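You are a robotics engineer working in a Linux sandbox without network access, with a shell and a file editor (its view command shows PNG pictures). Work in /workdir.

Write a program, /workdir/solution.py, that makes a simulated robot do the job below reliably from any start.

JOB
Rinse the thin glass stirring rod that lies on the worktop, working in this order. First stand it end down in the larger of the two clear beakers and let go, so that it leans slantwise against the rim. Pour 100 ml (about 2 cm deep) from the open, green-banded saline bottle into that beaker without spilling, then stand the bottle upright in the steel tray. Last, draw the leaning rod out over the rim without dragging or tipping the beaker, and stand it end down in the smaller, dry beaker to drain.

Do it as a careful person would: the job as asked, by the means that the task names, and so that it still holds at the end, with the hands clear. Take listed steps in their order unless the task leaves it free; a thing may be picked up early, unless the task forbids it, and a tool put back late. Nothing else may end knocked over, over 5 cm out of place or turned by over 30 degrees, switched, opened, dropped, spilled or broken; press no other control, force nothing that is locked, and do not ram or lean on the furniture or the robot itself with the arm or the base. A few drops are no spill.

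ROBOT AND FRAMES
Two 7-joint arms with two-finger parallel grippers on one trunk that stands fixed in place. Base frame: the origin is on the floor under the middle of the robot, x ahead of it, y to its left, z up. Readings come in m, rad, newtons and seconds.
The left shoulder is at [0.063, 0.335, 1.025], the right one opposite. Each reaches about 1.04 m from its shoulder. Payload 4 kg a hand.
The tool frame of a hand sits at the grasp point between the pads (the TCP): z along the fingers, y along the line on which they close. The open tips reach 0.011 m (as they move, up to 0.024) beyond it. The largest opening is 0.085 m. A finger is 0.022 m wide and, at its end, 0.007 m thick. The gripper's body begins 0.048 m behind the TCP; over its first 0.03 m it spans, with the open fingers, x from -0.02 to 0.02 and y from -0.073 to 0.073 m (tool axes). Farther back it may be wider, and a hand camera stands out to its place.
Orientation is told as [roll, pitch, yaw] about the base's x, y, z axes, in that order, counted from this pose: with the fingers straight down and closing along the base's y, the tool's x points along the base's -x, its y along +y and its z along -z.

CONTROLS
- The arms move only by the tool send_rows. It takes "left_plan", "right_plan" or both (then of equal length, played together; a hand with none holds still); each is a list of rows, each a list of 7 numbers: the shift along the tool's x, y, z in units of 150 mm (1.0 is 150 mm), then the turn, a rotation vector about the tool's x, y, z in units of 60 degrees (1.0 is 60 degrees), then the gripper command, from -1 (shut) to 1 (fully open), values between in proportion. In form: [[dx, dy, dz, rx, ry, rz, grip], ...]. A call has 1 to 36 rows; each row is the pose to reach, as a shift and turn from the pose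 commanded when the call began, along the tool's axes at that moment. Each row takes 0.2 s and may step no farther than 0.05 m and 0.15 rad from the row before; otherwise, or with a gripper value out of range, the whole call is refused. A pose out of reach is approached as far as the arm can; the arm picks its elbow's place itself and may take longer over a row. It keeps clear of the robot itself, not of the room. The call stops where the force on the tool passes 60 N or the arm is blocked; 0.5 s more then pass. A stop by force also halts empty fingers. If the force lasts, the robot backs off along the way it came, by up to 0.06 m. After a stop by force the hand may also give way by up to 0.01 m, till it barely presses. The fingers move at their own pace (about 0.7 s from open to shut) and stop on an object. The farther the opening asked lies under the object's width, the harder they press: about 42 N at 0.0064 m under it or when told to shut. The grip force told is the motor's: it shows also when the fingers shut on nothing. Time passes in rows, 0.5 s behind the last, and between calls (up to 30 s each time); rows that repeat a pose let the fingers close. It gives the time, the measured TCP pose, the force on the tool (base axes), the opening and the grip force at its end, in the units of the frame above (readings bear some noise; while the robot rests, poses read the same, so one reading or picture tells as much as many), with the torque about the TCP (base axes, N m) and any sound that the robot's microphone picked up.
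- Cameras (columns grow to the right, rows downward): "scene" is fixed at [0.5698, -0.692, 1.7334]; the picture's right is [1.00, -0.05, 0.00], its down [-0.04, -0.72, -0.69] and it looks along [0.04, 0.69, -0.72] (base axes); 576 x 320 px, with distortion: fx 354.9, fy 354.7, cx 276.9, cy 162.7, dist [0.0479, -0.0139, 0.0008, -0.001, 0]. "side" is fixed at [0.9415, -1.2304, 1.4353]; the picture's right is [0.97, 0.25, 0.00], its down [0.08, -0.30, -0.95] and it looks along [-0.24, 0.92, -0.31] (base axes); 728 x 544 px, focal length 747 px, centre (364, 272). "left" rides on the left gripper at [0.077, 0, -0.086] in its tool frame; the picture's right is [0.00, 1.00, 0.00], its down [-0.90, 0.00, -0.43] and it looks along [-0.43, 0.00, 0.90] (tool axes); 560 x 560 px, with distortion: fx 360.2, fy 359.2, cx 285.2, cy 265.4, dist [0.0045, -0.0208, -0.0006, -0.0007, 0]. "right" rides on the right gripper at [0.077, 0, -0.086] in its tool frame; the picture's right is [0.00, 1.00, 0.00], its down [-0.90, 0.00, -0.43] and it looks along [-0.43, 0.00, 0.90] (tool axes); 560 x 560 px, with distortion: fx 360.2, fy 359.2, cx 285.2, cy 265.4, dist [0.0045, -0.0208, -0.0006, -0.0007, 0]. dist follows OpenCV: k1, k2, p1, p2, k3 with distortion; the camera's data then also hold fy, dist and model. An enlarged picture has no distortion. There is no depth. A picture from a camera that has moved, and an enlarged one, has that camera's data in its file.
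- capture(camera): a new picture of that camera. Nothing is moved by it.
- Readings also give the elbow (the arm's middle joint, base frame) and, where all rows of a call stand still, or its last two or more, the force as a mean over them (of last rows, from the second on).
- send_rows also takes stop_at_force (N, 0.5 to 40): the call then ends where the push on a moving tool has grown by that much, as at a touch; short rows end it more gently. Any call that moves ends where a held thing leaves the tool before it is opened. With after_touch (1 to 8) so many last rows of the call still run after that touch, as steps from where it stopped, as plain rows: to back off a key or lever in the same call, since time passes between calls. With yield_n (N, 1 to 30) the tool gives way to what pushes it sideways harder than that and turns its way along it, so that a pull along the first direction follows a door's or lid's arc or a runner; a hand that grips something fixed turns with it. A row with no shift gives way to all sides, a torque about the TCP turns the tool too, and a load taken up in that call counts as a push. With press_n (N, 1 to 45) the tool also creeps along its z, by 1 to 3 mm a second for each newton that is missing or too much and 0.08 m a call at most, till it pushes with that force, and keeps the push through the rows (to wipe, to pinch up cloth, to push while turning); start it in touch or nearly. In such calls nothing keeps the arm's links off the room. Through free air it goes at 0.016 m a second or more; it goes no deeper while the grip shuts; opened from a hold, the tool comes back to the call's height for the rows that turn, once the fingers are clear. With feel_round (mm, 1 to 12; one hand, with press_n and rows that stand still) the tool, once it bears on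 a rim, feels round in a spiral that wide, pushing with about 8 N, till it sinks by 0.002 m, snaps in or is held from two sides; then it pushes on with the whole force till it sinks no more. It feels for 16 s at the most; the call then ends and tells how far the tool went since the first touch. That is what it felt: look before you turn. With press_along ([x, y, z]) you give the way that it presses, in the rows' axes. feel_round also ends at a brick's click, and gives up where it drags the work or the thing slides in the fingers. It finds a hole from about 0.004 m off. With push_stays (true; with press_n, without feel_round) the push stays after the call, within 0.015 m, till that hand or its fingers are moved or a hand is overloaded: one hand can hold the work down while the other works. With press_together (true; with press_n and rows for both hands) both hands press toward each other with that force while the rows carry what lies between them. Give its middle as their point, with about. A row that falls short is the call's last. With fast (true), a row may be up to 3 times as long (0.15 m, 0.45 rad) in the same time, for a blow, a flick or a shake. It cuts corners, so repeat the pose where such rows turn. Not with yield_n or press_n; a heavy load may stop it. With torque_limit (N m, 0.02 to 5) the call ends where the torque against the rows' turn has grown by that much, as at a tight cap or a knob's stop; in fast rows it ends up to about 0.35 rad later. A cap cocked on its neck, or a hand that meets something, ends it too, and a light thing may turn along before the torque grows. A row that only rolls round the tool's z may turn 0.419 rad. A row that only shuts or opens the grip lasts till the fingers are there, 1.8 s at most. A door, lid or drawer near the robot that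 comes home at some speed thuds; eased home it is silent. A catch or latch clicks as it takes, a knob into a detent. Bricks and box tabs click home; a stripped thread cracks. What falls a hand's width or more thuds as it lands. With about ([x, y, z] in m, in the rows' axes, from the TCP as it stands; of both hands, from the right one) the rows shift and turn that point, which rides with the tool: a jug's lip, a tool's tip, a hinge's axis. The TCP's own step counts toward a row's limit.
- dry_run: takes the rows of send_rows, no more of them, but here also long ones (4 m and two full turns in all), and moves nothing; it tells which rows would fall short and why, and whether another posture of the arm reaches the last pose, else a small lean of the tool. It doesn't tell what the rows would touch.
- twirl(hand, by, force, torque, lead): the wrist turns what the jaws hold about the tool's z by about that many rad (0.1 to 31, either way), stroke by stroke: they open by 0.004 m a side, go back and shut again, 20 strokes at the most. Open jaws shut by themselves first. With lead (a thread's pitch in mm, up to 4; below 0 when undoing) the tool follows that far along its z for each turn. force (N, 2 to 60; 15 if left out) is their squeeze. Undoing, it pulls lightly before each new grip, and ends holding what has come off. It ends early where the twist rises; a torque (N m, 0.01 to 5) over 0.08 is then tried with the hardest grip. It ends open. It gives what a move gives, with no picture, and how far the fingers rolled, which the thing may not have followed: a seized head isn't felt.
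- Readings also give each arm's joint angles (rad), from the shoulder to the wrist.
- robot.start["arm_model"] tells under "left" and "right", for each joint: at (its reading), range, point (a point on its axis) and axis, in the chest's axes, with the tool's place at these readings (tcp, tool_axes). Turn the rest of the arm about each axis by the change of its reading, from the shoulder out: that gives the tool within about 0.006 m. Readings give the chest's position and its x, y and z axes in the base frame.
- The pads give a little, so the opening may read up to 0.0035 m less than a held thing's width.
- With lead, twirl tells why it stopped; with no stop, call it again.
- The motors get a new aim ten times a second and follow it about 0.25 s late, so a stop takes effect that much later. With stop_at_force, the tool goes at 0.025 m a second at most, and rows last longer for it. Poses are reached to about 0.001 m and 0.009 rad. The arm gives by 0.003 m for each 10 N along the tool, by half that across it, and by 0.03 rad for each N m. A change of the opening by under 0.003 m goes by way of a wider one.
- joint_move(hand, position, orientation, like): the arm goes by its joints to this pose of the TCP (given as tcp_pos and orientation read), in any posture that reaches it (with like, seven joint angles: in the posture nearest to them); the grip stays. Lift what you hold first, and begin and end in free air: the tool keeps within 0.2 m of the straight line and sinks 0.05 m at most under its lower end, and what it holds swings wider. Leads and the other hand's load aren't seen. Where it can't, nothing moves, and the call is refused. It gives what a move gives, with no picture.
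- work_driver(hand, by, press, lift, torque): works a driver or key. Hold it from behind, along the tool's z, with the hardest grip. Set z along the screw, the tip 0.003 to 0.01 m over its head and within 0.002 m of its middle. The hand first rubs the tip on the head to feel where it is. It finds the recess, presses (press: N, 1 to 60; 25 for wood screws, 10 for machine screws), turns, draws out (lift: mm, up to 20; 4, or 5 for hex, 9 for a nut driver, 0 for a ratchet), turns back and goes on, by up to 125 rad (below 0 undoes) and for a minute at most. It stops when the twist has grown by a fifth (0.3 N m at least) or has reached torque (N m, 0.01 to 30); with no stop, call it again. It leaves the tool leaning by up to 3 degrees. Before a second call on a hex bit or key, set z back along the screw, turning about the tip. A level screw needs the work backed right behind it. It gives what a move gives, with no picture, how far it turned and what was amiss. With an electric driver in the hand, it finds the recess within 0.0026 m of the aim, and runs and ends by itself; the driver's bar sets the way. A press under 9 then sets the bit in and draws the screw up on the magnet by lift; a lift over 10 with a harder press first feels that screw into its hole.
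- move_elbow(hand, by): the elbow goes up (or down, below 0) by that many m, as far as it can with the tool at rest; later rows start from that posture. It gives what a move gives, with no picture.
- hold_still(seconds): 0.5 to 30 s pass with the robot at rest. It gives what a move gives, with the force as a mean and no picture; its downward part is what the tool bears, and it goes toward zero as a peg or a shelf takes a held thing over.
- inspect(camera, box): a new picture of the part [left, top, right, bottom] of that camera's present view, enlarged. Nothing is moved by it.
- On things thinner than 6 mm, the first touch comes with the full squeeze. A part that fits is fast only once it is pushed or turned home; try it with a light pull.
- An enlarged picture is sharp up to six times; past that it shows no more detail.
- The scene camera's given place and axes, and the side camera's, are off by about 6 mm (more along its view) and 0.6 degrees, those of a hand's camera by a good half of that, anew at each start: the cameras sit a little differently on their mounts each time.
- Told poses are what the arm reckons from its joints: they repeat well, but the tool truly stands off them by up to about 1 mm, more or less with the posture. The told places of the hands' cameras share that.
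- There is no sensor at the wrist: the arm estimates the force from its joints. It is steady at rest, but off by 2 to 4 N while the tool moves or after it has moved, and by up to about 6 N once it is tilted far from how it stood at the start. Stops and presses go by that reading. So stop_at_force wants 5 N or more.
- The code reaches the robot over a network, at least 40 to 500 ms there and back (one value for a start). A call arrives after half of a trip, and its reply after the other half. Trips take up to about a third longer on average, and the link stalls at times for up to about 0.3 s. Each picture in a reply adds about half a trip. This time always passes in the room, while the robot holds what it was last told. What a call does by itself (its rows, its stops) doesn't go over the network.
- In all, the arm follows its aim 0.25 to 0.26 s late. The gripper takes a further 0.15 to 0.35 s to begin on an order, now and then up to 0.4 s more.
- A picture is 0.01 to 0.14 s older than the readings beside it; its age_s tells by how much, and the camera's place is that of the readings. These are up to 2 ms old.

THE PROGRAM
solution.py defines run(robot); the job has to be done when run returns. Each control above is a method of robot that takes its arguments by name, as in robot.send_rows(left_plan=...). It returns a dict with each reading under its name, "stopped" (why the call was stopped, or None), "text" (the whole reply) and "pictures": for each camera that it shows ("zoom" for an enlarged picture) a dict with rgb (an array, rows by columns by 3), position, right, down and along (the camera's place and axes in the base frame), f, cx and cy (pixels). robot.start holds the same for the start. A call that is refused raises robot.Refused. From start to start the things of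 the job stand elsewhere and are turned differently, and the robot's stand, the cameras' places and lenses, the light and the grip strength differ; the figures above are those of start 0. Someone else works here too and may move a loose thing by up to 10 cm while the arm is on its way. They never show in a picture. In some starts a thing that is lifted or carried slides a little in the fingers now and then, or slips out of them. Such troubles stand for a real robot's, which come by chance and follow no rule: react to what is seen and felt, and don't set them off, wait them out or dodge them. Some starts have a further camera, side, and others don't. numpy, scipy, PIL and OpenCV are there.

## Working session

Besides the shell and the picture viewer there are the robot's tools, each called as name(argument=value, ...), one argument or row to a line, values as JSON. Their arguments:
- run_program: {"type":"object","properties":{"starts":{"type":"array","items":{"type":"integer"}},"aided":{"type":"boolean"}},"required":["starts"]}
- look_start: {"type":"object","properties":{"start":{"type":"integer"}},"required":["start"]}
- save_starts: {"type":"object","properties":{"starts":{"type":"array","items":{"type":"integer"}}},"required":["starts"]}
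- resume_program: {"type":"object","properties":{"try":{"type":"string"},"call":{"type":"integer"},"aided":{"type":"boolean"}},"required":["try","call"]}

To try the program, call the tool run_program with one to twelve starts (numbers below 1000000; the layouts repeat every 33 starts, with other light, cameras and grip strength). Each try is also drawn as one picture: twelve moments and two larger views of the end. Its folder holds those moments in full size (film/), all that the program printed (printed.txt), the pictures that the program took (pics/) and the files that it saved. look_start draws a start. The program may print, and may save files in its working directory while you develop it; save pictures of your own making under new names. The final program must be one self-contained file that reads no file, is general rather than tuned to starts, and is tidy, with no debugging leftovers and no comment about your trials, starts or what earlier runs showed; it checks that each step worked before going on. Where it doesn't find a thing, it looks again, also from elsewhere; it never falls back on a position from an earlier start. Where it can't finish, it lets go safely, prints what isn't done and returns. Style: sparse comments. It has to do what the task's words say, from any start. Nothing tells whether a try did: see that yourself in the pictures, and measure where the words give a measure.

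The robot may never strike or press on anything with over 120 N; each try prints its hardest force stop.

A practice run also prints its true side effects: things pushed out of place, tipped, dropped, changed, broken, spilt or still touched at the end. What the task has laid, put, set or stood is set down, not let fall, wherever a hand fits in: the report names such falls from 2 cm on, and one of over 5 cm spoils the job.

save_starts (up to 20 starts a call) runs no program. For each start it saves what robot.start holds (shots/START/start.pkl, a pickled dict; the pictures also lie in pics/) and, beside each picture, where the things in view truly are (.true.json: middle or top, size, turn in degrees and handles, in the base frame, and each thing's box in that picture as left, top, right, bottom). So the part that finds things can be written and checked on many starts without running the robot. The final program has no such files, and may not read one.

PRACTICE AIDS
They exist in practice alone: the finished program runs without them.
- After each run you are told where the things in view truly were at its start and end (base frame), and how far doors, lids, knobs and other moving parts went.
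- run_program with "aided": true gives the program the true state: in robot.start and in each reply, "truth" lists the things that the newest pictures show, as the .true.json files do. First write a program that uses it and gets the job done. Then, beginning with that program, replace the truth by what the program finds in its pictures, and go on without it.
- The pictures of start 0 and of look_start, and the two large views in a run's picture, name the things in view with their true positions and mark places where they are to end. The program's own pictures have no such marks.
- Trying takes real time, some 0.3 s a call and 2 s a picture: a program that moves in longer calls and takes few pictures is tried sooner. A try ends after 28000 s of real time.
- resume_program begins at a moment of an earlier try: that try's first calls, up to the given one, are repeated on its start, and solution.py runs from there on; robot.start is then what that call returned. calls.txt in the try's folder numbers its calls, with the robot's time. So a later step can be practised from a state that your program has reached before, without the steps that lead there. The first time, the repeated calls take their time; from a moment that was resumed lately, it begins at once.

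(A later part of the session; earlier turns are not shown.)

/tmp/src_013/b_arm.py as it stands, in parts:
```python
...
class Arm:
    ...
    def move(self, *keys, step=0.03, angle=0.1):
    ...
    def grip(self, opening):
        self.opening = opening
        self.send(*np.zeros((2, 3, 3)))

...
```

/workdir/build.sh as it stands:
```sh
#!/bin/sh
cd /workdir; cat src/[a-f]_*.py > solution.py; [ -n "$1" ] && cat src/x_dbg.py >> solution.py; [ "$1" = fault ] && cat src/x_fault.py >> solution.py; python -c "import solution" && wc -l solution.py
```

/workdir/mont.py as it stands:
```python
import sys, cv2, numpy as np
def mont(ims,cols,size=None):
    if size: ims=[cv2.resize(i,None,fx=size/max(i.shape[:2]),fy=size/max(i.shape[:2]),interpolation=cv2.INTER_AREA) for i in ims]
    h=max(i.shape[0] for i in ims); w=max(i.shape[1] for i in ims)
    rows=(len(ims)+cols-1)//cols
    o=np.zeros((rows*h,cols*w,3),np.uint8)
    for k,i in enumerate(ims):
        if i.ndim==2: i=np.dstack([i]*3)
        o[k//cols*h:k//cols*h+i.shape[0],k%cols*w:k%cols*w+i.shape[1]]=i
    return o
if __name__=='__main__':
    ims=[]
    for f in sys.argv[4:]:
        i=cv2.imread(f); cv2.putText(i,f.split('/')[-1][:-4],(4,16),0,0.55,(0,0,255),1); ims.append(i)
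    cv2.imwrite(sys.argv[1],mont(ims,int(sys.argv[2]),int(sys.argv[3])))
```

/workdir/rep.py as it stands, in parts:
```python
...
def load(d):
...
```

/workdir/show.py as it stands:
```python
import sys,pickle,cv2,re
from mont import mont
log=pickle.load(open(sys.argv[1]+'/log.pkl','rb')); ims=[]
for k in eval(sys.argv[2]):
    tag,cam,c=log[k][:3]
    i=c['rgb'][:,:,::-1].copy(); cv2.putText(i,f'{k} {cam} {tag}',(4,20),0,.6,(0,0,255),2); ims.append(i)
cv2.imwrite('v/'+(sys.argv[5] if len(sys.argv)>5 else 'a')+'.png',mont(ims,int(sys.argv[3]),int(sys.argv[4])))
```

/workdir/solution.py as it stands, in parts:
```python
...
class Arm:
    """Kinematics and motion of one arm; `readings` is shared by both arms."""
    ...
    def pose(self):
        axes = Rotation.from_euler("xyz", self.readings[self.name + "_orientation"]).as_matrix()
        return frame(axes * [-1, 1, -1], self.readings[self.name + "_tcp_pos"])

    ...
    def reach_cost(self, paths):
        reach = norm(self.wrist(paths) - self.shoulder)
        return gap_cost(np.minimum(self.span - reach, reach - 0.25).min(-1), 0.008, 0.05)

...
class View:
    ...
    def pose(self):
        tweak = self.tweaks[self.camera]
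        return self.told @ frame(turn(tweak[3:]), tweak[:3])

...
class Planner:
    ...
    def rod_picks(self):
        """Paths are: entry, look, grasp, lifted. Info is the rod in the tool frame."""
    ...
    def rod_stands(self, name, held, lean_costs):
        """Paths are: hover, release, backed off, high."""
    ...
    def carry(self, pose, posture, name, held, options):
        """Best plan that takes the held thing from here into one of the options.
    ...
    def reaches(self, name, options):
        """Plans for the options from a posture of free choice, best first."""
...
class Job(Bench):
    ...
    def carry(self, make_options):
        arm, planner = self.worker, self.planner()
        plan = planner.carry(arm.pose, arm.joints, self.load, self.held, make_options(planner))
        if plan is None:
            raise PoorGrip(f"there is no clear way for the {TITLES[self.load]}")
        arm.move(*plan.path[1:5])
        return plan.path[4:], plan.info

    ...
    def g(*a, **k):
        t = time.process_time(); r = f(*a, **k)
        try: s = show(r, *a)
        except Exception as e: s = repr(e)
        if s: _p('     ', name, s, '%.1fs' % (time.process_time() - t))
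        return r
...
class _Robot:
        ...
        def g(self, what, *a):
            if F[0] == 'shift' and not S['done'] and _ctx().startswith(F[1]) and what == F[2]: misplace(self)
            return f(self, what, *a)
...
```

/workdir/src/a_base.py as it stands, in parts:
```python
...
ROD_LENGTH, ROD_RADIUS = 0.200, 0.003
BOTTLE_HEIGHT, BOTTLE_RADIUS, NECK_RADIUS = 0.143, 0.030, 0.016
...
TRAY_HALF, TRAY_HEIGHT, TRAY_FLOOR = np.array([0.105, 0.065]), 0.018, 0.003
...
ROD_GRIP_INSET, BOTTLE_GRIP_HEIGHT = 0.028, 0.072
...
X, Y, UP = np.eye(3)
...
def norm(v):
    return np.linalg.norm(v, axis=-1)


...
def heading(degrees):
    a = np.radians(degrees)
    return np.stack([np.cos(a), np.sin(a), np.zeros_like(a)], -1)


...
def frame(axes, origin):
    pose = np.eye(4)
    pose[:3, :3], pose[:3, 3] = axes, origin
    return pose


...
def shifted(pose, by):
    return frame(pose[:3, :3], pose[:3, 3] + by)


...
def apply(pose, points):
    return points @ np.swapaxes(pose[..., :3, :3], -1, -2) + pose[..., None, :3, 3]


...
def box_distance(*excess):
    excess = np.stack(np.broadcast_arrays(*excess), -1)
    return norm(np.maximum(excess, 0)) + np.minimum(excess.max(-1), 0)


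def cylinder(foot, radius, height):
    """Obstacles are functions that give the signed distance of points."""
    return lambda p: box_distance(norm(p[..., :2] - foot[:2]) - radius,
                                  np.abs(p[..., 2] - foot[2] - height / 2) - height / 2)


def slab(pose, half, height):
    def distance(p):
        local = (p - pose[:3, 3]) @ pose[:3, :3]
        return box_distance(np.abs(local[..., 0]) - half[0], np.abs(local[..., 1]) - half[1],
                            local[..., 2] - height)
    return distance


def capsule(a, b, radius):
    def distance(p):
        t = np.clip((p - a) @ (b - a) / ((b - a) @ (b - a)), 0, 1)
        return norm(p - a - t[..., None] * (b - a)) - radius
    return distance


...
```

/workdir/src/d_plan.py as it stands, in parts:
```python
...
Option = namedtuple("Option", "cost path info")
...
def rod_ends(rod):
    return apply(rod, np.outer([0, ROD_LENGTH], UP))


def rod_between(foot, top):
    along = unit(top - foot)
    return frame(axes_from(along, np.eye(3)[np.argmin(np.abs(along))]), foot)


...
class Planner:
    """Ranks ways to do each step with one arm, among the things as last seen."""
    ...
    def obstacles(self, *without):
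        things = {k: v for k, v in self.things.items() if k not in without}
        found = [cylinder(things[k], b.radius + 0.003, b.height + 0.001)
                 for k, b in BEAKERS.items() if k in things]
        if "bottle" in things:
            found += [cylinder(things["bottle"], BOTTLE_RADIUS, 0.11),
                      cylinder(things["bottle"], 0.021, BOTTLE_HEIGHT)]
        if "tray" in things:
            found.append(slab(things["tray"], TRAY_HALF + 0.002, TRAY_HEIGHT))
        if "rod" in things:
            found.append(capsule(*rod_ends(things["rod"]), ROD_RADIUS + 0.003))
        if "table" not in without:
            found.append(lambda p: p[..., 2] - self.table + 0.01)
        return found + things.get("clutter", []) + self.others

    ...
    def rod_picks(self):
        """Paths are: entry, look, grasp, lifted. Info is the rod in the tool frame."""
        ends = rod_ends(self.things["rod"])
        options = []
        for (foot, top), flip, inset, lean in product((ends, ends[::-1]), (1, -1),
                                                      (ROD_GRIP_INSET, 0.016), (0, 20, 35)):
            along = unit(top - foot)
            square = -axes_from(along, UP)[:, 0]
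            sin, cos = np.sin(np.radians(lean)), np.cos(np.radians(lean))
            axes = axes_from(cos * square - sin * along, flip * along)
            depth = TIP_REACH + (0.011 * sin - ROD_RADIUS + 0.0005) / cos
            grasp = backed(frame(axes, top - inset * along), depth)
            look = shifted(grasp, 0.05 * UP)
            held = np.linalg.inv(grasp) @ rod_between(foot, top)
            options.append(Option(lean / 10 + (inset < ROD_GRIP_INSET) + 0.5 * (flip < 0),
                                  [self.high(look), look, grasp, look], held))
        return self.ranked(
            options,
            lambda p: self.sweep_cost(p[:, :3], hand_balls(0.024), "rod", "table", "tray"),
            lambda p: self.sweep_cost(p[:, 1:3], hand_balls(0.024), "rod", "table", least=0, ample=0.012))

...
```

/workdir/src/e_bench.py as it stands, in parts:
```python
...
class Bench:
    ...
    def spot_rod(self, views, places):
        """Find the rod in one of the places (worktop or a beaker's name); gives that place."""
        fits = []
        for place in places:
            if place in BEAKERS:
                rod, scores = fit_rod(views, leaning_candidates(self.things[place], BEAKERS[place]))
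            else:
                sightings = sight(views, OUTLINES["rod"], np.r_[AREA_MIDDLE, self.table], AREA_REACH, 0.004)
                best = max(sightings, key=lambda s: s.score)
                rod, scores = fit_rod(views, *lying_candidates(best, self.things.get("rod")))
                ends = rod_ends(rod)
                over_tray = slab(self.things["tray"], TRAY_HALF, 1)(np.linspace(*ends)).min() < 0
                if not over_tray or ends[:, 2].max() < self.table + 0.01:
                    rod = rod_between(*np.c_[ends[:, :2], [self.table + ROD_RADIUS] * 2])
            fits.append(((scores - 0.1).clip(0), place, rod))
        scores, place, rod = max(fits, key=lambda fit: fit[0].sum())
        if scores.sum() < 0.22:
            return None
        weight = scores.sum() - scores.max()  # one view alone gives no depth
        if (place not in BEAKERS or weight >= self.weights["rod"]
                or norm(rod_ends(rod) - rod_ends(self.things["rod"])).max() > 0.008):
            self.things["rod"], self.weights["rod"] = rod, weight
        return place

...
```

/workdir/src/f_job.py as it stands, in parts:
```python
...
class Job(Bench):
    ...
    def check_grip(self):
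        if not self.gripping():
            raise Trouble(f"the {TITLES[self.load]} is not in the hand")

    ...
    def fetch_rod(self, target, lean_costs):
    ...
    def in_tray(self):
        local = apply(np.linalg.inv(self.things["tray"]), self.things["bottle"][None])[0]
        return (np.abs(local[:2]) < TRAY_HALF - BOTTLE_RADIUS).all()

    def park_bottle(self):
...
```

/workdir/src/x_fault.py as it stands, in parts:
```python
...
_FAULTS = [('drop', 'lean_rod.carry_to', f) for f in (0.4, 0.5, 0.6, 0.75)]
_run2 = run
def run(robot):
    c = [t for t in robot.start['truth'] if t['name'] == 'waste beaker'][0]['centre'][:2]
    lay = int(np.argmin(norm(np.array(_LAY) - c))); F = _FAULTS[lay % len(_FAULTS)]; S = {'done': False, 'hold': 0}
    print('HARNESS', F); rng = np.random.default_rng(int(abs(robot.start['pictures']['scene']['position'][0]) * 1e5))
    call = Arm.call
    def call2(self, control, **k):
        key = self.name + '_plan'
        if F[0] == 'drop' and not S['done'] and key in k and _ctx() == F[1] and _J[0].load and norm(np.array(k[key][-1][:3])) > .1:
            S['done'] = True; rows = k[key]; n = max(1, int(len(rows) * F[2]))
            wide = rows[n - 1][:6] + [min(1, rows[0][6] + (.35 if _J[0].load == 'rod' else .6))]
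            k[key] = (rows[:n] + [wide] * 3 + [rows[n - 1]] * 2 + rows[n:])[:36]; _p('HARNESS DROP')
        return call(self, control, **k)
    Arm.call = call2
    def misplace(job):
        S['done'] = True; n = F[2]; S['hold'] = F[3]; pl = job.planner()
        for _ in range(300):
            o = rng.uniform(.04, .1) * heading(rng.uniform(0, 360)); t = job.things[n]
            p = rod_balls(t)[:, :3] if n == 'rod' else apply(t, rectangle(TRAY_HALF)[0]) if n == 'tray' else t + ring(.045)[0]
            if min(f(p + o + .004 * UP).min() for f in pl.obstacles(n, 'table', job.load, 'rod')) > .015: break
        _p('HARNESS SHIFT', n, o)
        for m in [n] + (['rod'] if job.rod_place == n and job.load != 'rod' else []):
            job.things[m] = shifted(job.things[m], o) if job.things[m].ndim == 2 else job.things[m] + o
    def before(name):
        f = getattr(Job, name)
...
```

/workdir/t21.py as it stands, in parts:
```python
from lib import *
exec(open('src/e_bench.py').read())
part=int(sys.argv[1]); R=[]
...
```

run_program(
  starts=[339,342,344,347,348,351,353,354,357,360],
  aided=true,
)

```text
start 339: the program ran to its end; ended at 431 s after 180 calls; force stops 0; side effects: none; picture: runs/022_start339/film.png
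truly, at the start (base frame, m): glass stirring rod middle [0.7, -0.23, 0.873], turned 180.0 degrees; waste beaker middle [0.614, 0.031, 0.927], turned 21.0 degrees; saline bottle middle [0.76, 0.059, 0.941], turned -49.0 degrees; spare steel tray top [0.855, -0.307, 0.873], turned 89.0 degrees; lab beaker middle [0.872, 0.083, 0.917], turned 13.0 degrees
truly, at the end (base frame, m): glass stirring rod middle [0.885, 0.062, 0.96], turned 8.0 degrees; waste beaker middle [0.614, 0.031, 0.927], turned 21.0 degrees; saline bottle middle [0.853, -0.306, 0.945], turned -78.0 degrees; spare steel tray top [0.855, -0.307, 0.873], turned 89.0 degrees; lab beaker middle [0.872, 0.083, 0.917], turned 13.0 degrees; water dispenser pump middle [0.837, 0.21, 1.075], slid to -0.0 (shut 0.0, open 0.024); water dispenser bottle middle [0.85, 0.21, 0.958], turned 180.0 degrees; bottle cap middle [0.97, 0.03, 0.878], turned 180.0 degrees; measuring cylinder middle [1.07, 0.1, 0.995], turned 180.0 degrees; funnel middle [1.05, -0.1, 0.932], turned 180.0 degrees; spare steel tray middle [0.855, -0.307, 0.879], turned 89.0 degrees
truly, parts that move: water dispenser pump slides from 0 (shut) to 24 (open) mm: -0 at the start, -0 to -0 on the way, -0 at the end; right checking bench door turns from 0 (shut) to 108 (open) degrees: 0 at the start, 0 to 0 on the way, 0 at the end; dial turns from 0 (shut) to 355 (open) degrees: 0 at the start, 0 to 0 on the way, 0 at the end
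HARNESS ('drop', 'lean_rod.carry_to', 0.5)
Could not lean the rod in the large beaker: the rod is not in the hand
In the beaker: 51 ml
In the beaker: 92 ml
In the beaker: 97 ml
Done

start 342: the program ran to its end; ended at 417 s after 204 calls; force stops 0; side effects: none; picture: runs/022_start342/film.png
truly, at the start (base frame, m): glass stirring rod middle [0.65, -0.18, 0.873], turned 180.0 degrees; waste beaker middle [0.686, 0.112, 0.927], turned -56.0 degrees; saline bottle middle [0.572, 0.078, 0.941], turned -66.0 degrees; spare steel tray top [0.804, -0.156, 0.873], turned -176.0 degrees; lab beaker middle [0.841, 0.133, 0.917], turned 167.0 degrees
truly, at the end (base frame, m): glass stirring rod middle [0.851, 0.112, 0.96], turned 23.0 degrees; waste beaker middle [0.686, 0.112, 0.927], turned -54.0 degrees; saline bottle middle [0.804, -0.157, 0.945], turned -35.0 degrees; spare steel tray top [0.804, -0.156, 0.873], turned -176.0 degrees; lab beaker middle [0.841, 0.133, 0.917], turned 167.0 degrees; water dispenser pump middle [0.787, 0.26, 1.075], slid to -0.0 (shut 0.0, open 0.024); water dispenser bottle middle [0.8, 0.26, 0.958], turned 180.0 degrees; bottle cap middle [0.92, 0.08, 0.878], turned 180.0 degrees; measuring cylinder middle [1.02, 0.15, 0.995], turned 180.0 degrees; funnel middle [1.0, -0.05, 0.932], turned 180.0 degrees; spare steel tray middle [0.804, -0.156, 0.879], turned -176.0 degrees; rubber stamp middle [1.02, -0.22, 0.909], turned 180.0 degrees
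truly, parts that move: water dispenser pump slides from 0 (shut) to 24 (open) mm: -0 at the start, -0 to -0 on the way, -0 at the end; right checking bench door turns from 0 (shut) to 108 (open) degrees: 0 at the start, 0 to 0 on the way, 0 at the end
HARNESS ('drop', 'lean_rod.carry_to', 0.4)
Could not lean the rod in the large beaker: the rod is not in the hand
Could not pour the saline: the right arm stopped: stopped in row 8 (right hand): the held thing left the tool; the commanded pose is now the measured one
In the beaker: 55 ml
In the beaker: 88 ml
In the beaker: 96 ml
Done

start 344: the program ran to its end; ended at 386 s after 184 calls; force stops 0; side effects: none; picture: runs/022_start344/film.png
truly, at the start (base frame, m): glass stirring rod middle [0.65, -0.18, 0.873], turned 180.0 degrees; waste beaker middle [0.64, 0.011, 0.927], turned 76.0 degrees; saline bottle middle [0.675, 0.269, 0.941], turned -20.0 degrees; spare steel tray top [0.746, -0.313, 0.873], turned -86.0 degrees; lab beaker middle [0.832, 0.113, 0.917], turned -171.0 degrees
truly, at the end (base frame, m): glass stirring rod middle [0.819, 0.09, 0.96], turned -42.0 degrees; waste beaker middle [0.64, 0.011, 0.927], turned 77.0 degrees; saline bottle middle [0.745, -0.312, 0.945], turned 2.0 degrees; spare steel tray top [0.746, -0.313, 0.873], turned -86.0 degrees; lab beaker middle [0.832, 0.113, 0.917], turned -171.0 degrees; water dispenser pump middle [0.787, 0.26, 1.075], slid to -0.0 (shut 0.0, open 0.024); water dispenser bottle middle [0.8, 0.26, 0.958], turned 180.0 degrees; bottle cap middle [0.92, 0.08, 0.878], turned 180.0 degrees; measuring cylinder middle [1.02, 0.15, 0.995], turned 180.0 degrees; funnel middle [1.0, -0.05, 0.932], turned 180.0 degrees
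truly, parts that move: water dispenser pump slides from 0 (shut) to 24 (open) mm: -0 at the start, -0 to -0 on the way, -0 at the end; right checking bench door turns from 0 (shut) to 108 (open) degrees: 0 at the start, 0 to 0 on the way, 0 at the end; dial turns from 0 (shut) to 355 (open) degrees: 0 at the start, 0 to 0 on the way, 0 at the end
HARNESS ('drop', 'lean_rod.carry_to', 0.6)
Could not lean the rod in the large beaker: the rod is not in the hand
In the beaker: 63 ml
In the beaker: 83 ml
In the beaker: 96 ml
Done

start 347: the program ran to its end; ended at 355 s after 180 calls; force stops 0; side effects: none; picture: runs/022_start347/film.png
truly, at the start (base frame, m): glass stirring rod middle [0.7, -0.13, 0.873], turned 180.0 degrees; waste beaker middle [0.815, -0.01, 0.927], turned 11.0 degrees; saline bottle middle [0.644, 0.277, 0.941], turned 104.0 degrees; spare steel tray top [0.844, -0.196, 0.873], turned 96.0 degrees; lab beaker middle [0.849, 0.127, 0.917], turned 123.0 degrees
truly, at the end (base frame, m): glass stirring rod middle [0.844, 0.153, 0.96], turned 27.0 degrees; waste beaker middle [0.815, -0.01, 0.927], turned 11.0 degrees; saline bottle middle [0.843, -0.196, 0.945], turned 104.0 degrees; spare steel tray top [0.844, -0.196, 0.873], turned 96.0 degrees; lab beaker middle [0.849, 0.127, 0.917], turned 123.0 degrees; water dispenser pump middle [0.837, 0.31, 1.075], slid to -0.0 (shut 0.0, open 0.024); water dispenser bottle middle [0.85, 0.31, 0.958], turned 180.0 degrees; bottle cap middle [0.97, 0.13, 0.878], turned 180.0 degrees; measuring cylinder middle [1.07, 0.2, 0.995], turned 180.0 degrees; funnel middle [1.05, 0.0, 0.932], turned 180.0 degrees
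truly, parts that move: water dispenser pump slides from 0 (shut) to 24 (open) mm: -0 at the start, -0 to -0 on the way, -0 at the end; right checking bench door turns from 0 (shut) to 108 (open) degrees: 0 at the start, 0 to 0 on the way, 0 at the end
HARNESS ('drop', 'lean_rod.carry_to', 0.5)
Could not lean the rod in the large beaker: the rod is not in the hand
In the beaker: 54 ml
In the beaker: 92 ml
In the beaker: 103 ml
Done

start 348: the program ran to its end; ended at 434 s after 189 calls; force stops 0; side effects: none; picture: runs/022_start348/film.png
truly, at the start (base frame, m): glass stirring rod middle [0.65, -0.13, 0.873], turned 180.0 degrees; waste beaker middle [0.763, -0.02, 0.927], turned 114.0 degrees; saline bottle middle [0.59, 0.172, 0.941], turned -49.0 degrees; spare steel tray top [0.859, -0.182, 0.873], turned 5.0 degrees; lab beaker middle [0.826, 0.13, 0.917], turned 14.0 degrees
truly, at the end (base frame, m): glass stirring rod middle [0.822, 0.155, 0.959], turned 48.0 degrees; waste beaker middle [0.763, -0.02, 0.927], turned 114.0 degrees; saline bottle middle [0.859, -0.181, 0.945], turned -39.0 degrees; spare steel tray top [0.859, -0.182, 0.873], turned 5.0 degrees; lab beaker middle [0.826, 0.13, 0.917], turned 14.0 degrees; water dispenser pump middle [0.787, 0.31, 1.075], slid to -0.0 (shut 0.0, open 0.024); water dispenser bottle middle [0.8, 0.31, 0.958], turned 180.0 degrees; bottle cap middle [0.92, 0.13, 0.878], turned 180.0 degrees; measuring cylinder middle [1.02, 0.2, 0.995], turned 180.0 degrees; funnel middle [1.0, 0.0, 0.932], turned 180.0 degrees
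truly, parts that move: water dispenser pump slides from 0 (shut) to 24 (open) mm: -0 at the start, -0 to -0 on the way, -0 at the end; right checking bench door turns from 0 (shut) to 108 (open) degrees: 0 at the start, 0 to 0 on the way, 0 at the end
HARNESS ('drop', 'lean_rod.carry_to', 0.6)
Could not lean the rod in the large beaker: the rod is not in the hand
In the beaker: 61 ml
In the beaker: 85 ml
In the beaker: 101 ml
Could not stand the rod in the small beaker: the rod was not seen in the hand
Done

start 351: the program ran to its end; ended at 335 s after 168 calls; force stops 0; side effects: none; picture: runs/022_start351/film.png
truly, at the start (base frame, m): glass stirring rod middle [0.65, -0.13, 0.873], turned 180.0 degrees; waste beaker middle [0.763, -0.001, 0.927], turned 32.0 degrees; saline bottle middle [0.584, 0.009, 0.941], turned 33.0 degrees; spare steel tray top [0.797, -0.296, 0.873], turned -86.0 degrees; lab beaker middle [0.786, 0.172, 0.917], turned -64.0 degrees
truly, at the end (base frame, m): glass stirring rod middle [0.798, 0.148, 0.959], turned 15.0 degrees; waste beaker middle [0.763, -0.001, 0.927], turned 32.0 degrees; saline bottle middle [0.796, -0.296, 0.945], turned 33.0 degrees; spare steel tray top [0.797, -0.296, 0.873], turned -86.0 degrees; lab beaker middle [0.786, 0.172, 0.917], turned -64.0 degrees; water dispenser pump middle [0.787, 0.31, 1.075], slid to -0.0 (shut 0.0, open 0.024); water dispenser bottle middle [0.8, 0.31, 0.958], turned 180.0 degrees; bottle cap middle [0.92, 0.13, 0.878], turned 180.0 degrees; measuring cylinder middle [1.02, 0.2, 0.995], turned 180.0 degrees; funnel middle [1.0, 0.0, 0.932], turned 180.0 degrees
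truly, parts that move: water dispenser pump slides from 0 (shut) to 24 (open) mm: -0 at the start, -0 to -0 on the way, -0 at the end; right checking bench door turns from 0 (shut) to 108 (open) degrees: 0 at the start, 0 to 0 on the way, 0 at the end; dial turns from 0 (shut) to 355 (open) degrees: 0 at the start, 0 to 0 on the way, 0 at the end
HARNESS ('drop', 'lean_rod.carry_to', 0.5)
Could not lean the rod in the large beaker: the rod is not in the hand
In the beaker: 49 ml
In the beaker: 94 ml
Done

start 353: the program ran to its end; ended at 173 s after 67 calls; force stops 0; side effects: stir rod was dropped, not set down; picture: runs/022_start353/film.png
truly, at the start (base frame, m): glass stirring rod middle [0.7, -0.18, 0.873], turned 180.0 degrees; waste beaker middle [0.741, 0.001, 0.927], turned 7.0 degrees; saline bottle middle [0.672, 0.257, 0.941], turned 13.0 degrees; spare steel tray top [0.833, -0.2, 0.873], turned -170.0 degrees; lab beaker middle [0.84, 0.125, 0.917], turned -132.0 degrees
truly, at the end (base frame, m): glass stirring rod middle [0.809, -0.161, 0.888], turned 168.0 degrees; waste beaker middle [0.741, 0.001, 0.927], turned 7.0 degrees; saline bottle middle [0.672, 0.257, 0.941], turned 13.0 degrees; spare steel tray top [0.833, -0.2, 0.873], turned -170.0 degrees; lab beaker middle [0.84, 0.125, 0.917], turned -132.0 degrees
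truly, parts that move: water dispenser pump slides from 0 (shut) to 24 (open) mm: -0 at the start, -0 to -0 on the way, -0 at the end; right checking bench door turns from 0 (shut) to 108 (open) degrees: 0 at the start, 0 to 0 on the way, 0 at the end
HARNESS ('drop', 'lean_rod.carry_to', 0.75)
Could not lean the rod in the large beaker: the rod is not in the hand
Could not lean the rod in the large beaker: there is no clear way to the rod
Could not lean the rod in the large beaker: there is no clear way to the rod
Could not lean the rod in the large beaker: there is no clear way to the rod
Could not lean the rod in the large beaker: there is no clear way to the rod
Could not lean the rod in the large beaker: there is no clear way to the rod
Not done: lean the rod in the large beaker; pour the saline; stand the bottle in the tray; stand the rod in the small beaker

start 354: the program ran to its end; ended at 355 s after 168 calls; force stops 0; side effects: none; picture: runs/022_start354/film.png
truly, at the start (base frame, m): glass stirring rod middle [0.7, -0.23, 0.873], turned 180.0 degrees; waste beaker middle [0.769, -0.118, 0.927], turned -174.0 degrees; saline bottle middle [0.647, 0.001, 0.941], turned 102.0 degrees; spare steel tray top [0.9, -0.272, 0.873], turned -90.0 degrees; lab beaker middle [0.869, 0.028, 0.917], turned -21.0 degrees
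truly, at the end (base frame, m): glass stirring rod middle [0.864, 0.004, 0.959], turned -29.0 degrees; waste beaker middle [0.769, -0.118, 0.927], turned -174.0 degrees; saline bottle middle [0.899, -0.268, 0.945], turned 124.0 degrees; spare steel tray top [0.9, -0.272, 0.873], turned -90.0 degrees; lab beaker middle [0.869, 0.028, 0.917], turned -21.0 degrees; water dispenser pump middle [0.837, 0.21, 1.075], slid to -0.0 (shut 0.0, open 0.024); water dispenser bottle middle [0.85, 0.21, 0.958], turned 180.0 degrees; bottle cap middle [0.97, 0.03, 0.878], turned 180.0 degrees; measuring cylinder middle [1.07, 0.1, 0.995], turned 180.0 degrees; funnel middle [1.05, -0.1, 0.932], turned 180.0 degrees; spare steel tray middle [0.9, -0.272, 0.879], turned -90.0 degrees
truly, parts that move: water dispenser pump slides from 0 (shut) to 24 (open) mm: -0 at the start, -0 to -0 on the way, -0 at the end; right checking bench door turns from 0 (shut) to 108 (open) degrees: 0 at the start, 0 to 0 on the way, 0 at the end
HARNESS ('drop', 'lean_rod.carry_to', 0.4)
Could not lean the rod in the large beaker: the rod is not in the hand
In the beaker: 51 ml
In the beaker: 94 ml
Done

start 357: the program ran to its end; ended at 367 s after 180 calls; force stops 0; side effects: none; picture: runs/022_start357/film.png
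truly, at the start (base frame, m): glass stirring rod middle [0.65, -0.18, 0.873], turned 180.0 degrees; waste beaker middle [0.674, -0.005, 0.927], turned 139.0 degrees; saline bottle middle [0.677, 0.233, 0.941], turned 128.0 degrees; spare steel tray top [0.85, -0.222, 0.873], turned -90.0 degrees; lab beaker middle [0.79, 0.122, 0.917], turned 174.0 degrees
truly, at the end (base frame, m): glass stirring rod middle [0.794, 0.098, 0.96], turned 15.0 degrees; waste beaker middle [0.673, -0.005, 0.927], turned 139.0 degrees; saline bottle middle [0.853, -0.22, 0.945], turned 125.0 degrees; spare steel tray top [0.85, -0.222, 0.873], turned -90.0 degrees; lab beaker middle [0.79, 0.121, 0.917], turned 174.0 degrees; water dispenser pump middle [0.787, 0.26, 1.075], slid to -0.0 (shut 0.0, open 0.024); water dispenser bottle middle [0.8, 0.26, 0.958], turned 180.0 degrees; bottle cap middle [0.92, 0.08, 0.878], turned 180.0 degrees; measuring cylinder middle [1.02, 0.15, 0.995], turned 180.0 degrees; funnel middle [1.0, -0.05, 0.932], turned 180.0 degrees; spare steel tray middle [0.85, -0.222, 0.879], turned -90.0 degrees
truly, parts that move: water dispenser pump slides from 0 (shut) to 24 (open) mm: -0 at the start, -0 to -0 on the way, -0 at the end; right checking bench door turns from 0 (shut) to 108 (open) degrees: 0 at the start, 0 to 0 on the way, 0 at the end
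HARNESS ('drop', 'lean_rod.carry_to', 0.75)
Could not lean the rod in the large beaker: the rod is not in the hand
In the beaker: 60 ml
In the beaker: 90 ml
In the beaker: 97 ml
Done

start 360: the program ran to its end; ended at 402 s after 180 calls; force stops 0; side effects: none; picture: runs/022_start360/film.png
truly, at the start (base frame, m): glass stirring rod middle [0.65, -0.18, 0.873], turned 180.0 degrees; waste beaker middle [0.728, -0.042, 0.927], turned -133.0 degrees; saline bottle middle [0.696, 0.1, 0.941], turned -168.0 degrees; spare steel tray top [0.85, -0.222, 0.873], turned -90.0 degrees; lab beaker middle [0.8, 0.075, 0.917], turned -10.0 degrees
truly, at the end (base frame, m): glass stirring rod middle [0.807, 0.099, 0.959], turned 56.0 degrees; waste beaker middle [0.728, -0.042, 0.927], turned -133.0 degrees; saline bottle middle [0.851, -0.221, 0.945], turned -168.0 degrees; spare steel tray top [0.85, -0.222, 0.873], turned -90.0 degrees; lab beaker middle [0.8, 0.075, 0.917], turned -10.0 degrees; water dispenser pump middle [0.787, 0.26, 1.075], slid to -0.0 (shut 0.0, open 0.024); water dispenser bottle middle [0.8, 0.26, 0.958], turned 180.0 degrees; bottle cap middle [0.92, 0.08, 0.878], turned 180.0 degrees; measuring cylinder middle [1.02, 0.15, 0.995], turned 180.0 degrees; funnel middle [1.0, -0.05, 0.932], turned 180.0 degrees
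truly, parts that move: water dispenser pump slides from 0 (shut) to 24 (open) mm: -0 at the start, -0 to -0 on the way, -0 at the end; right checking bench door turns from 0 (shut) to 108 (open) degrees: 0 at the start, 0 to 0 on the way, 0 at the end
HARNESS ('drop', 'lean_rod.carry_to', 0.6)
Could not lean the rod in the large beaker: the rod is not in the hand
In the beaker: 49 ml
In the beaker: 93 ml
In the beaker: 100 ml
Done
```

```bash
cd /workdir && grep -E 'fit_rod|TRUTH glass|PRINT|fetch_rod|HARNESS|MOVED' runs/022_start353/trace.txt | grep -A14 'HARNESS DROP' | cut -c1-160; python show.py runs/022_start353 '[19,20]' 2 480
```

```text
HARNESS DROP
   TRUTH glass stirring rod [ 0.809 -0.161  0.888] yaw 168.0 tilt 97 [0.874, 0.903] in tool [-0.211  0.184  0.129]
PRINT Could not lean the rod in the large beaker: the rod is not in the hand
      fit_rod [0.588 0.212 0.501] mid [ 0.81  -0.16   0.884] dir [-0.62   0.778  0.1  ] 0.4s
      fit_rod [-0.007  0.032  0.048] mid [0.762 0.007 0.958] dir [ 0.489 -0.178  0.854] 0.4s
      fit_rod [0.045 0.153 0.012] mid [0.86  0.135 0.956] dir [0.519 0.182 0.835] 0.5s
      fetch_rod right None 0.0s
      fetch_rod left None 0.0s
PRINT Could not lean the rod in the large beaker: there is no clear way to the rod
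      fit_rod [0.58  0.236 0.495] mid [ 0.81  -0.16   0.883] dir [-0.613  0.784  0.097] 0.3s
      fit_rod [0.142 0.018 0.057] mid [ 0.758 -0.007  0.956] dir [ 0.529 -0.     0.849] 0.3s
      fit_rod [ 0.01   0.148 -0.001] mid [0.861 0.133 0.957] dir [0.448 0.308 0.84 ] 0.3s
      fetch_rod right None 0.0s
      fetch_rod left None 0.0s
PRINT Could not lean the rod in the large beaker: there is no clear way to the rod
```

View /workdir/v/a.png

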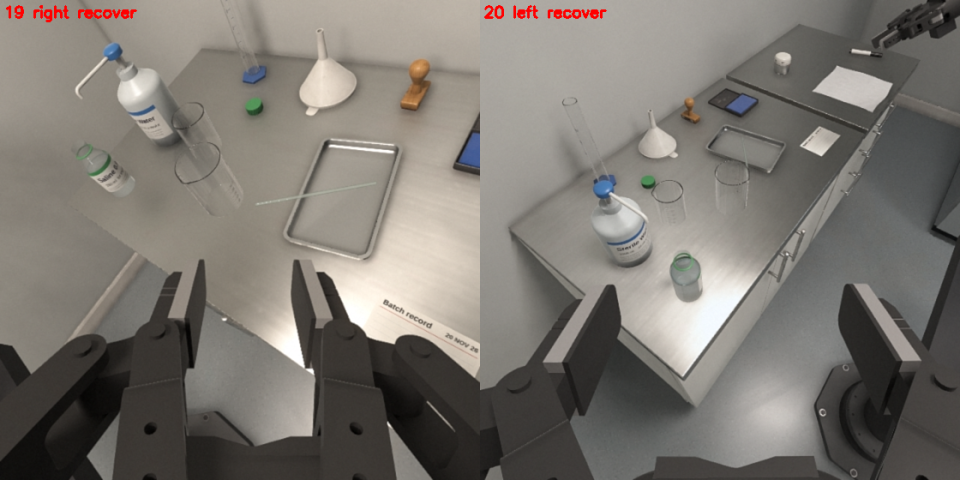

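```bash
cd /workdir && ./build.sh && cp solution.py /tmp/old_solution.py && python - <<'E'
def sub(p,old,new):
    s=open(p).read(); assert s.count(old)==1,(p,old,s.count(old)); open(p,'w').write(s.replace(old,new))
sub('src/a_base.py','''def slab(pose, half, height):
    def distance(p):
        local = (p - pose[:3, 3]) @ pose[:3, :3]
        return box_distance(np.abs(local[..., 0]) - half[0], np.abs(local[..., 1]) - half[1],
                            local[..., 2] - height)
    return distance
''','''def beyond_tray(tray, points):
    """Level distance from the tray's edge; below zero inside."""
    excess = np.abs((points - tray[:3, 3]) @ tray[:3, :2]) - TRAY_HALF
    return box_distance(excess[..., 0], excess[..., 1])


def tray_walls(tray):
    top = tray[2, 3] + TRAY_HEIGHT
    return lambda p: box_distance(np.abs(beyond_tray(tray, p) + 0.004) - 0.006, p[..., 2] - top)
''')
sub('src/d_plan.py','''slab(things["tray"], TRAY_HALF + 0.002, TRAY_HEIGHT)''','''tray_walls(things["tray"])''')
sub('src/d_plan.py','''(ROD_GRIP_INSET, 0.016), (0, 20, 35)):''','''(ROD_GRIP_INSET, 0.016, 0.039), (0, 20, 35, -20)):''')
sub('src/d_plan.py','''(0.011 * sin - ROD_RADIUS''','''(0.011 * abs(sin) - ROD_RADIUS''')
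sub('src/d_plan.py','''Option(lean / 10 + (inset < ROD_GRIP_INSET) + 0.5 * (flip < 0),''','''Option(abs(lean) / 10 + 1.5 * (inset != ROD_GRIP_INSET) + 0.5 * (flip < 0),''')
sub('src/e_bench.py','''slab(self.things["tray"], TRAY_HALF, 1)(np.linspace(*ends)).min() < 0''','''beyond_tray(self.things["tray"], np.linspace(*ends)).min() < 0''')
sub('src/f_job.py','''        local = apply(np.linalg.inv(self.things["tray"]), self.things["bottle"][None])[0]
        return (np.abs(local[:2]) < TRAY_HALF - BOTTLE_RADIUS).all()
''','''        return beyond_tray(self.things["tray"], self.things["bottle"]) < -BOTTLE_RADIUS
''')
E
./build.sh; grep -n slab solution.py; cat > tland.py <<'E'
import sys,glob,pickle,numpy as np,importlib,time
sys.path.insert(0,'/tmp')
S=importlib.import_module(sys.argv[1]); import solution as N
np.set_printoptions(precision=3,suppress=True)
st=pickle.load(open('shots/0/start.pkl','rb'))
arms=[S.Arm(None,n,st) for n in('right','left')]
rng=np.random.default_rng(0); res=[]; t0=time.time()
def plan(things):
    for a in arms:
        p=S.Planner(a,things,.87,[np.array([.44,-.44*a.side,1.5])]).fetch_rod(None,'large',{k:0 for k in range(0,360,30)})
        if p: return p
for d in sorted(glob.glob('runs/022_*')+glob.glob('runs/021_*')):
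    log=pickle.load(open(d+'/log.pkl','rb')); e=[e for e in log if 'approach' in e[0]][0]
    things=dict(e[5]); pump=[t for g in log for t in g[3] or [] if 'dispenser bottle' in t['name']][0]['centre']; foot=np.r_[pump[:2],.87]
    things['clutter']=[S.cylinder(foot,.05,.17),S.cylinder(foot,.022,.23),S.capsule(foot+[0,0,.21],foot+[-.085,0,.21],.018),lambda p:.98-p[...,0]]
    if d.endswith('353'):
        p=plan({**things,'rod':log[-2][5]['rod']}); print('353',p and p.cost)
    m0=S.rod_ends(things['rod']).mean(0); n=0
    while n<5:
        m=(m0+things['large'])/2+np.r_[rng.normal(0,.08,2),0]+[.03,-.04,0]; m[2]=.873; u=S.heading(rng.uniform(0,360))
        s=np.linspace(-.1,.1,41); pts=m+s[:,None]*u
        P=S.Planner(arms[0],things,.87,[])
        if min(o(pts+[0,0,.01]).min() for o in P.obstacles('rod','tray','table'))<.002 or pts[:,0].min()<.53: continue
        b=N.beyond_tray(things['tray'],pts); h=np.where(abs(b+.002)<.004,.018,np.where(b<0,.003,0))
        k=min(np.linspace(-.2,.2,201),key=lambda k:(h-k*s).max()+1e-6*abs(k)); c=(h-k*s).max(); pts[:,2]+=c+k*s
        n+=1; p=plan({**things,'rod':S.rod_between(pts[0],pts[-1])}); res.append((p is not None,b.min()<0))
        if p is None and len(sys.argv)>2: print(d[-3:],pts[0],pts[-1],'large',things['large'][:2],'tray',b.min()<0)
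r=np.array(res); print(sys.argv[1],'plannable',r[:,0].mean(),'on tray',r[r[:,1],0].mean(),r[:,1].sum(),'else',r[~r[:,1],0].mean(),'%.0fs'%(time.time()-t0))
E
(python tland.py old_solution > /tmp/o1.txt 2>&1 &) ; python tland.py solution v; cat /tmp/o1.txt
```

```text
1495 solution.py
1497 solution.py
332 [ 0.828 -0.122  0.873] [0.755 0.064 0.873] large [0.737 0.119] tray False
332 [ 0.911 -0.237  0.873] [ 0.824 -0.057  0.873] large [0.737 0.119] tray False
332 [ 0.934 -0.046  0.873] [0.778 0.08  0.873] large [0.737 0.119] tray False
334 [ 0.899 -0.025  0.873] [ 0.943 -0.22   0.873] large [ 0.813 -0.015] tray False
336 [0.881 0.078 0.873] [0.692 0.013 0.873] large [0.697 0.074] tray False
340 [ 0.735 -0.084  0.876] [ 0.763 -0.282  0.894] large [ 0.614 -0.052] tray True
342 [ 0.734 -0.002  0.873] [0.587 0.133 0.873] large [0.688 0.109] tray False
344 [ 0.816 -0.185  0.873] [0.761 0.008 0.873] large [0.64  0.012] tray False
353 None
353 [ 0.814 -0.259  0.876] [ 0.837 -0.06   0.901] large [0.741 0.002] tray True
solution plannable 0.91 on tray 0.95 40 else 0.8833333333333333 153s
353 None
old_solution plannable 0.85 on tray 0.85 40 else 0.85 123s
```

```bash
cd /workdir && cat > tl2.py <<'E'
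import sys,glob,pickle,numpy as np
import solution as S
np.set_printoptions(precision=3,suppress=True,linewidth=200)
st=pickle.load(open('shots/0/start.pkl','rb'))
arms=[S.Arm(None,n,st) for n in('right','left')]
print(arms[0].span,arms[0].hand_length,arms[0].shoulder)
cases=[('022_start353',None),('022_start344',([.816,-.185,.873],[.761,.008,.873])),('021_start332',([.911,-.237,.873],[.824,-.057,.873])),('021_start332',([.828,-.122,.873],[.755,.064,.873])),('021_start340',([.735,-.084,.876],[.763,-.282,.894])),('022_start342',([.734,-.002,.873],[.587,.133,.873]))]
rk=S.Planner.ranked
for d,r in cases:
    log=pickle.load(open('runs/'+d+'/log.pkl','rb')); e=[e for e in log if 'approach' in e[0]][0]
    things=dict(e[5]); things['clutter']=[lambda p:.98-p[...,0]]
    things['rod']=log[-2][5]['rod'] if r is None else S.rod_between(*np.array(r))
    for a in arms:
        P=S.Planner(a,things,.87,[np.array([.44,-.44*a.side,1.5])])
        def spy(self,options,*checks):
            paths=np.array([o.path for o in options]); ok=[np.isfinite(self.arm.reach_cost(paths))]+[np.isfinite(c(paths)) for c in checks]
            print('  per end: reach/body/tray',[o.reshape(2,-1).sum(1) for o in ok],end=' '); return rk(self,options,*checks)
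        S.Planner.ranked=spy; picks=P.rod_picks(); S.Planner.ranked=rk
        lc={k:0 for k in range(0,360,30)}
        ok=[p for p in picks if P.rod_stands('large',p.info,lc)]
        rs=P.reaches('rod',ok)
        n=sum(P.carry(p.path[-1],p.last,'rod',p.info,P.rod_stands('large',p.info,lc)) is not None for p in rs[:8])
        print(d[-3:],a.name,'picks',len(picks),'stands',len(ok),'reaches',len(rs),'carry',n)
E
python tl2.py
```

```text
0.7352328733947355 0.30950051696249437 [ 0.063 -0.335  1.025]
  per end: reach/body/tray [array([0, 0]), array([12, 12]), array([13, 12])] 353 right picks 0 stands 0 reaches 0 carry 0
  per end: reach/body/tray [array([6, 0]), array([12, 12]), array([13, 12])] 353 left picks 0 stands 0 reaches 0 carry 0
  per end: reach/body/tray [array([0, 0]), array([16, 24]), array([22, 24])] 344 right picks 0 stands 0 reaches 0 carry 0
  per end: reach/body/tray [array([6, 0]), array([ 4, 24]), array([22, 24])] 344 left picks 0 stands 0 reaches 0 carry 0
  per end: reach/body/tray [array([0, 0]), array([23, 11]), array([23,  0])] 332 right picks 0 stands 0 reaches 0 carry 0
  per end: reach/body/tray [array([0, 0]), array([23, 11]), array([23,  0])] 332 left picks 0 stands 0 reaches 0 carry 0
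  per end: reach/body/tray [array([0, 0]), array([ 6, 24]), array([ 6, 24])] 332 right picks 0 stands 0 reaches 0 carry 0
  per end: reach/body/tray [array([12,  0]), array([ 0, 24]), array([ 6, 24])] 332 left picks 0 stands 0 reaches 0 carry 0
  per end: reach/body/tray [array([0, 0]), array([24, 14]), array([24,  0])] 340 right picks 0 stands 0 reaches 0 carry 0
  per end: reach/body/tray [array([0, 6]), array([24,  2]), array([24,  0])] 340 left picks 0 stands 0 reaches 0 carry 0
  per end: reach/body/tray [array([4, 0]), array([ 0, 13]), array([ 2, 14])] 342 right picks 0 stands 0 reaches 0 carry 0
  per end: reach/body/tray [array([20,  6]), array([0, 3]), array([ 2, 14])] 342 left picks 0 stands 0 reaches 0 carry 0
```

```bash
cd /workdir && cp src/x_fault.py x_fault_drop.py && python - <<'E'
s=open('src/x_fault.py').read()
head=s[:s.index('_FAULTS')]
open('src/x_fault.py','w').write(head+'''
_run2 = run
def run(robot):
    c = [t for t in robot.start['truth'] if t['name'] == 'waste beaker'][0]['centre'][:2]
    lay = int(np.argmin(norm(np.array(_LAY) - c))); S = {'done': False}
    F = {6: 'tray', 5: 'tray', 19: 'tray', 1: 'inset', 8: 'lean'}[lay]; print('HARNESS', F)
    tu = Job.take_up
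    def tu2(self, name, pose, plan):
        tu(self, name, pose, plan)
        if F == 'tray' and not S['done']:
            S['done'] = True; a = self.worker; t = self.things['tray'][:3, 3]
            goal = frame(a.pose[:3, :3], [t[0] - (.05 if lay == 19 else .024), t[1], a.pose[2, 3]])
            with suppress(Trouble): a.move(goal, shifted(goal, -.028 * UP))
            a.grip(.024); a.move(shifted(a.pose, .02 * UP)); a.grip(0); self.check_grip()
    Job.take_up = tu2
    rp = Planner.rod_picks
    def rp2(self):
        o = rp(self)
        if F == 'inset': o = [p for p in o if abs(p.info[:3, 2] @ UP) < .01 and abs(rod_ends(p.info)[1][0]) > .035]
        if F == 'lean': o = [p for p in o if p.info[:3, 2] @ UP > .1] or o
        return o
    Planner.rod_picks = rp2
    _run2(robot)
''')
E
./build.sh fault
```

```text
1590 solution.py
```

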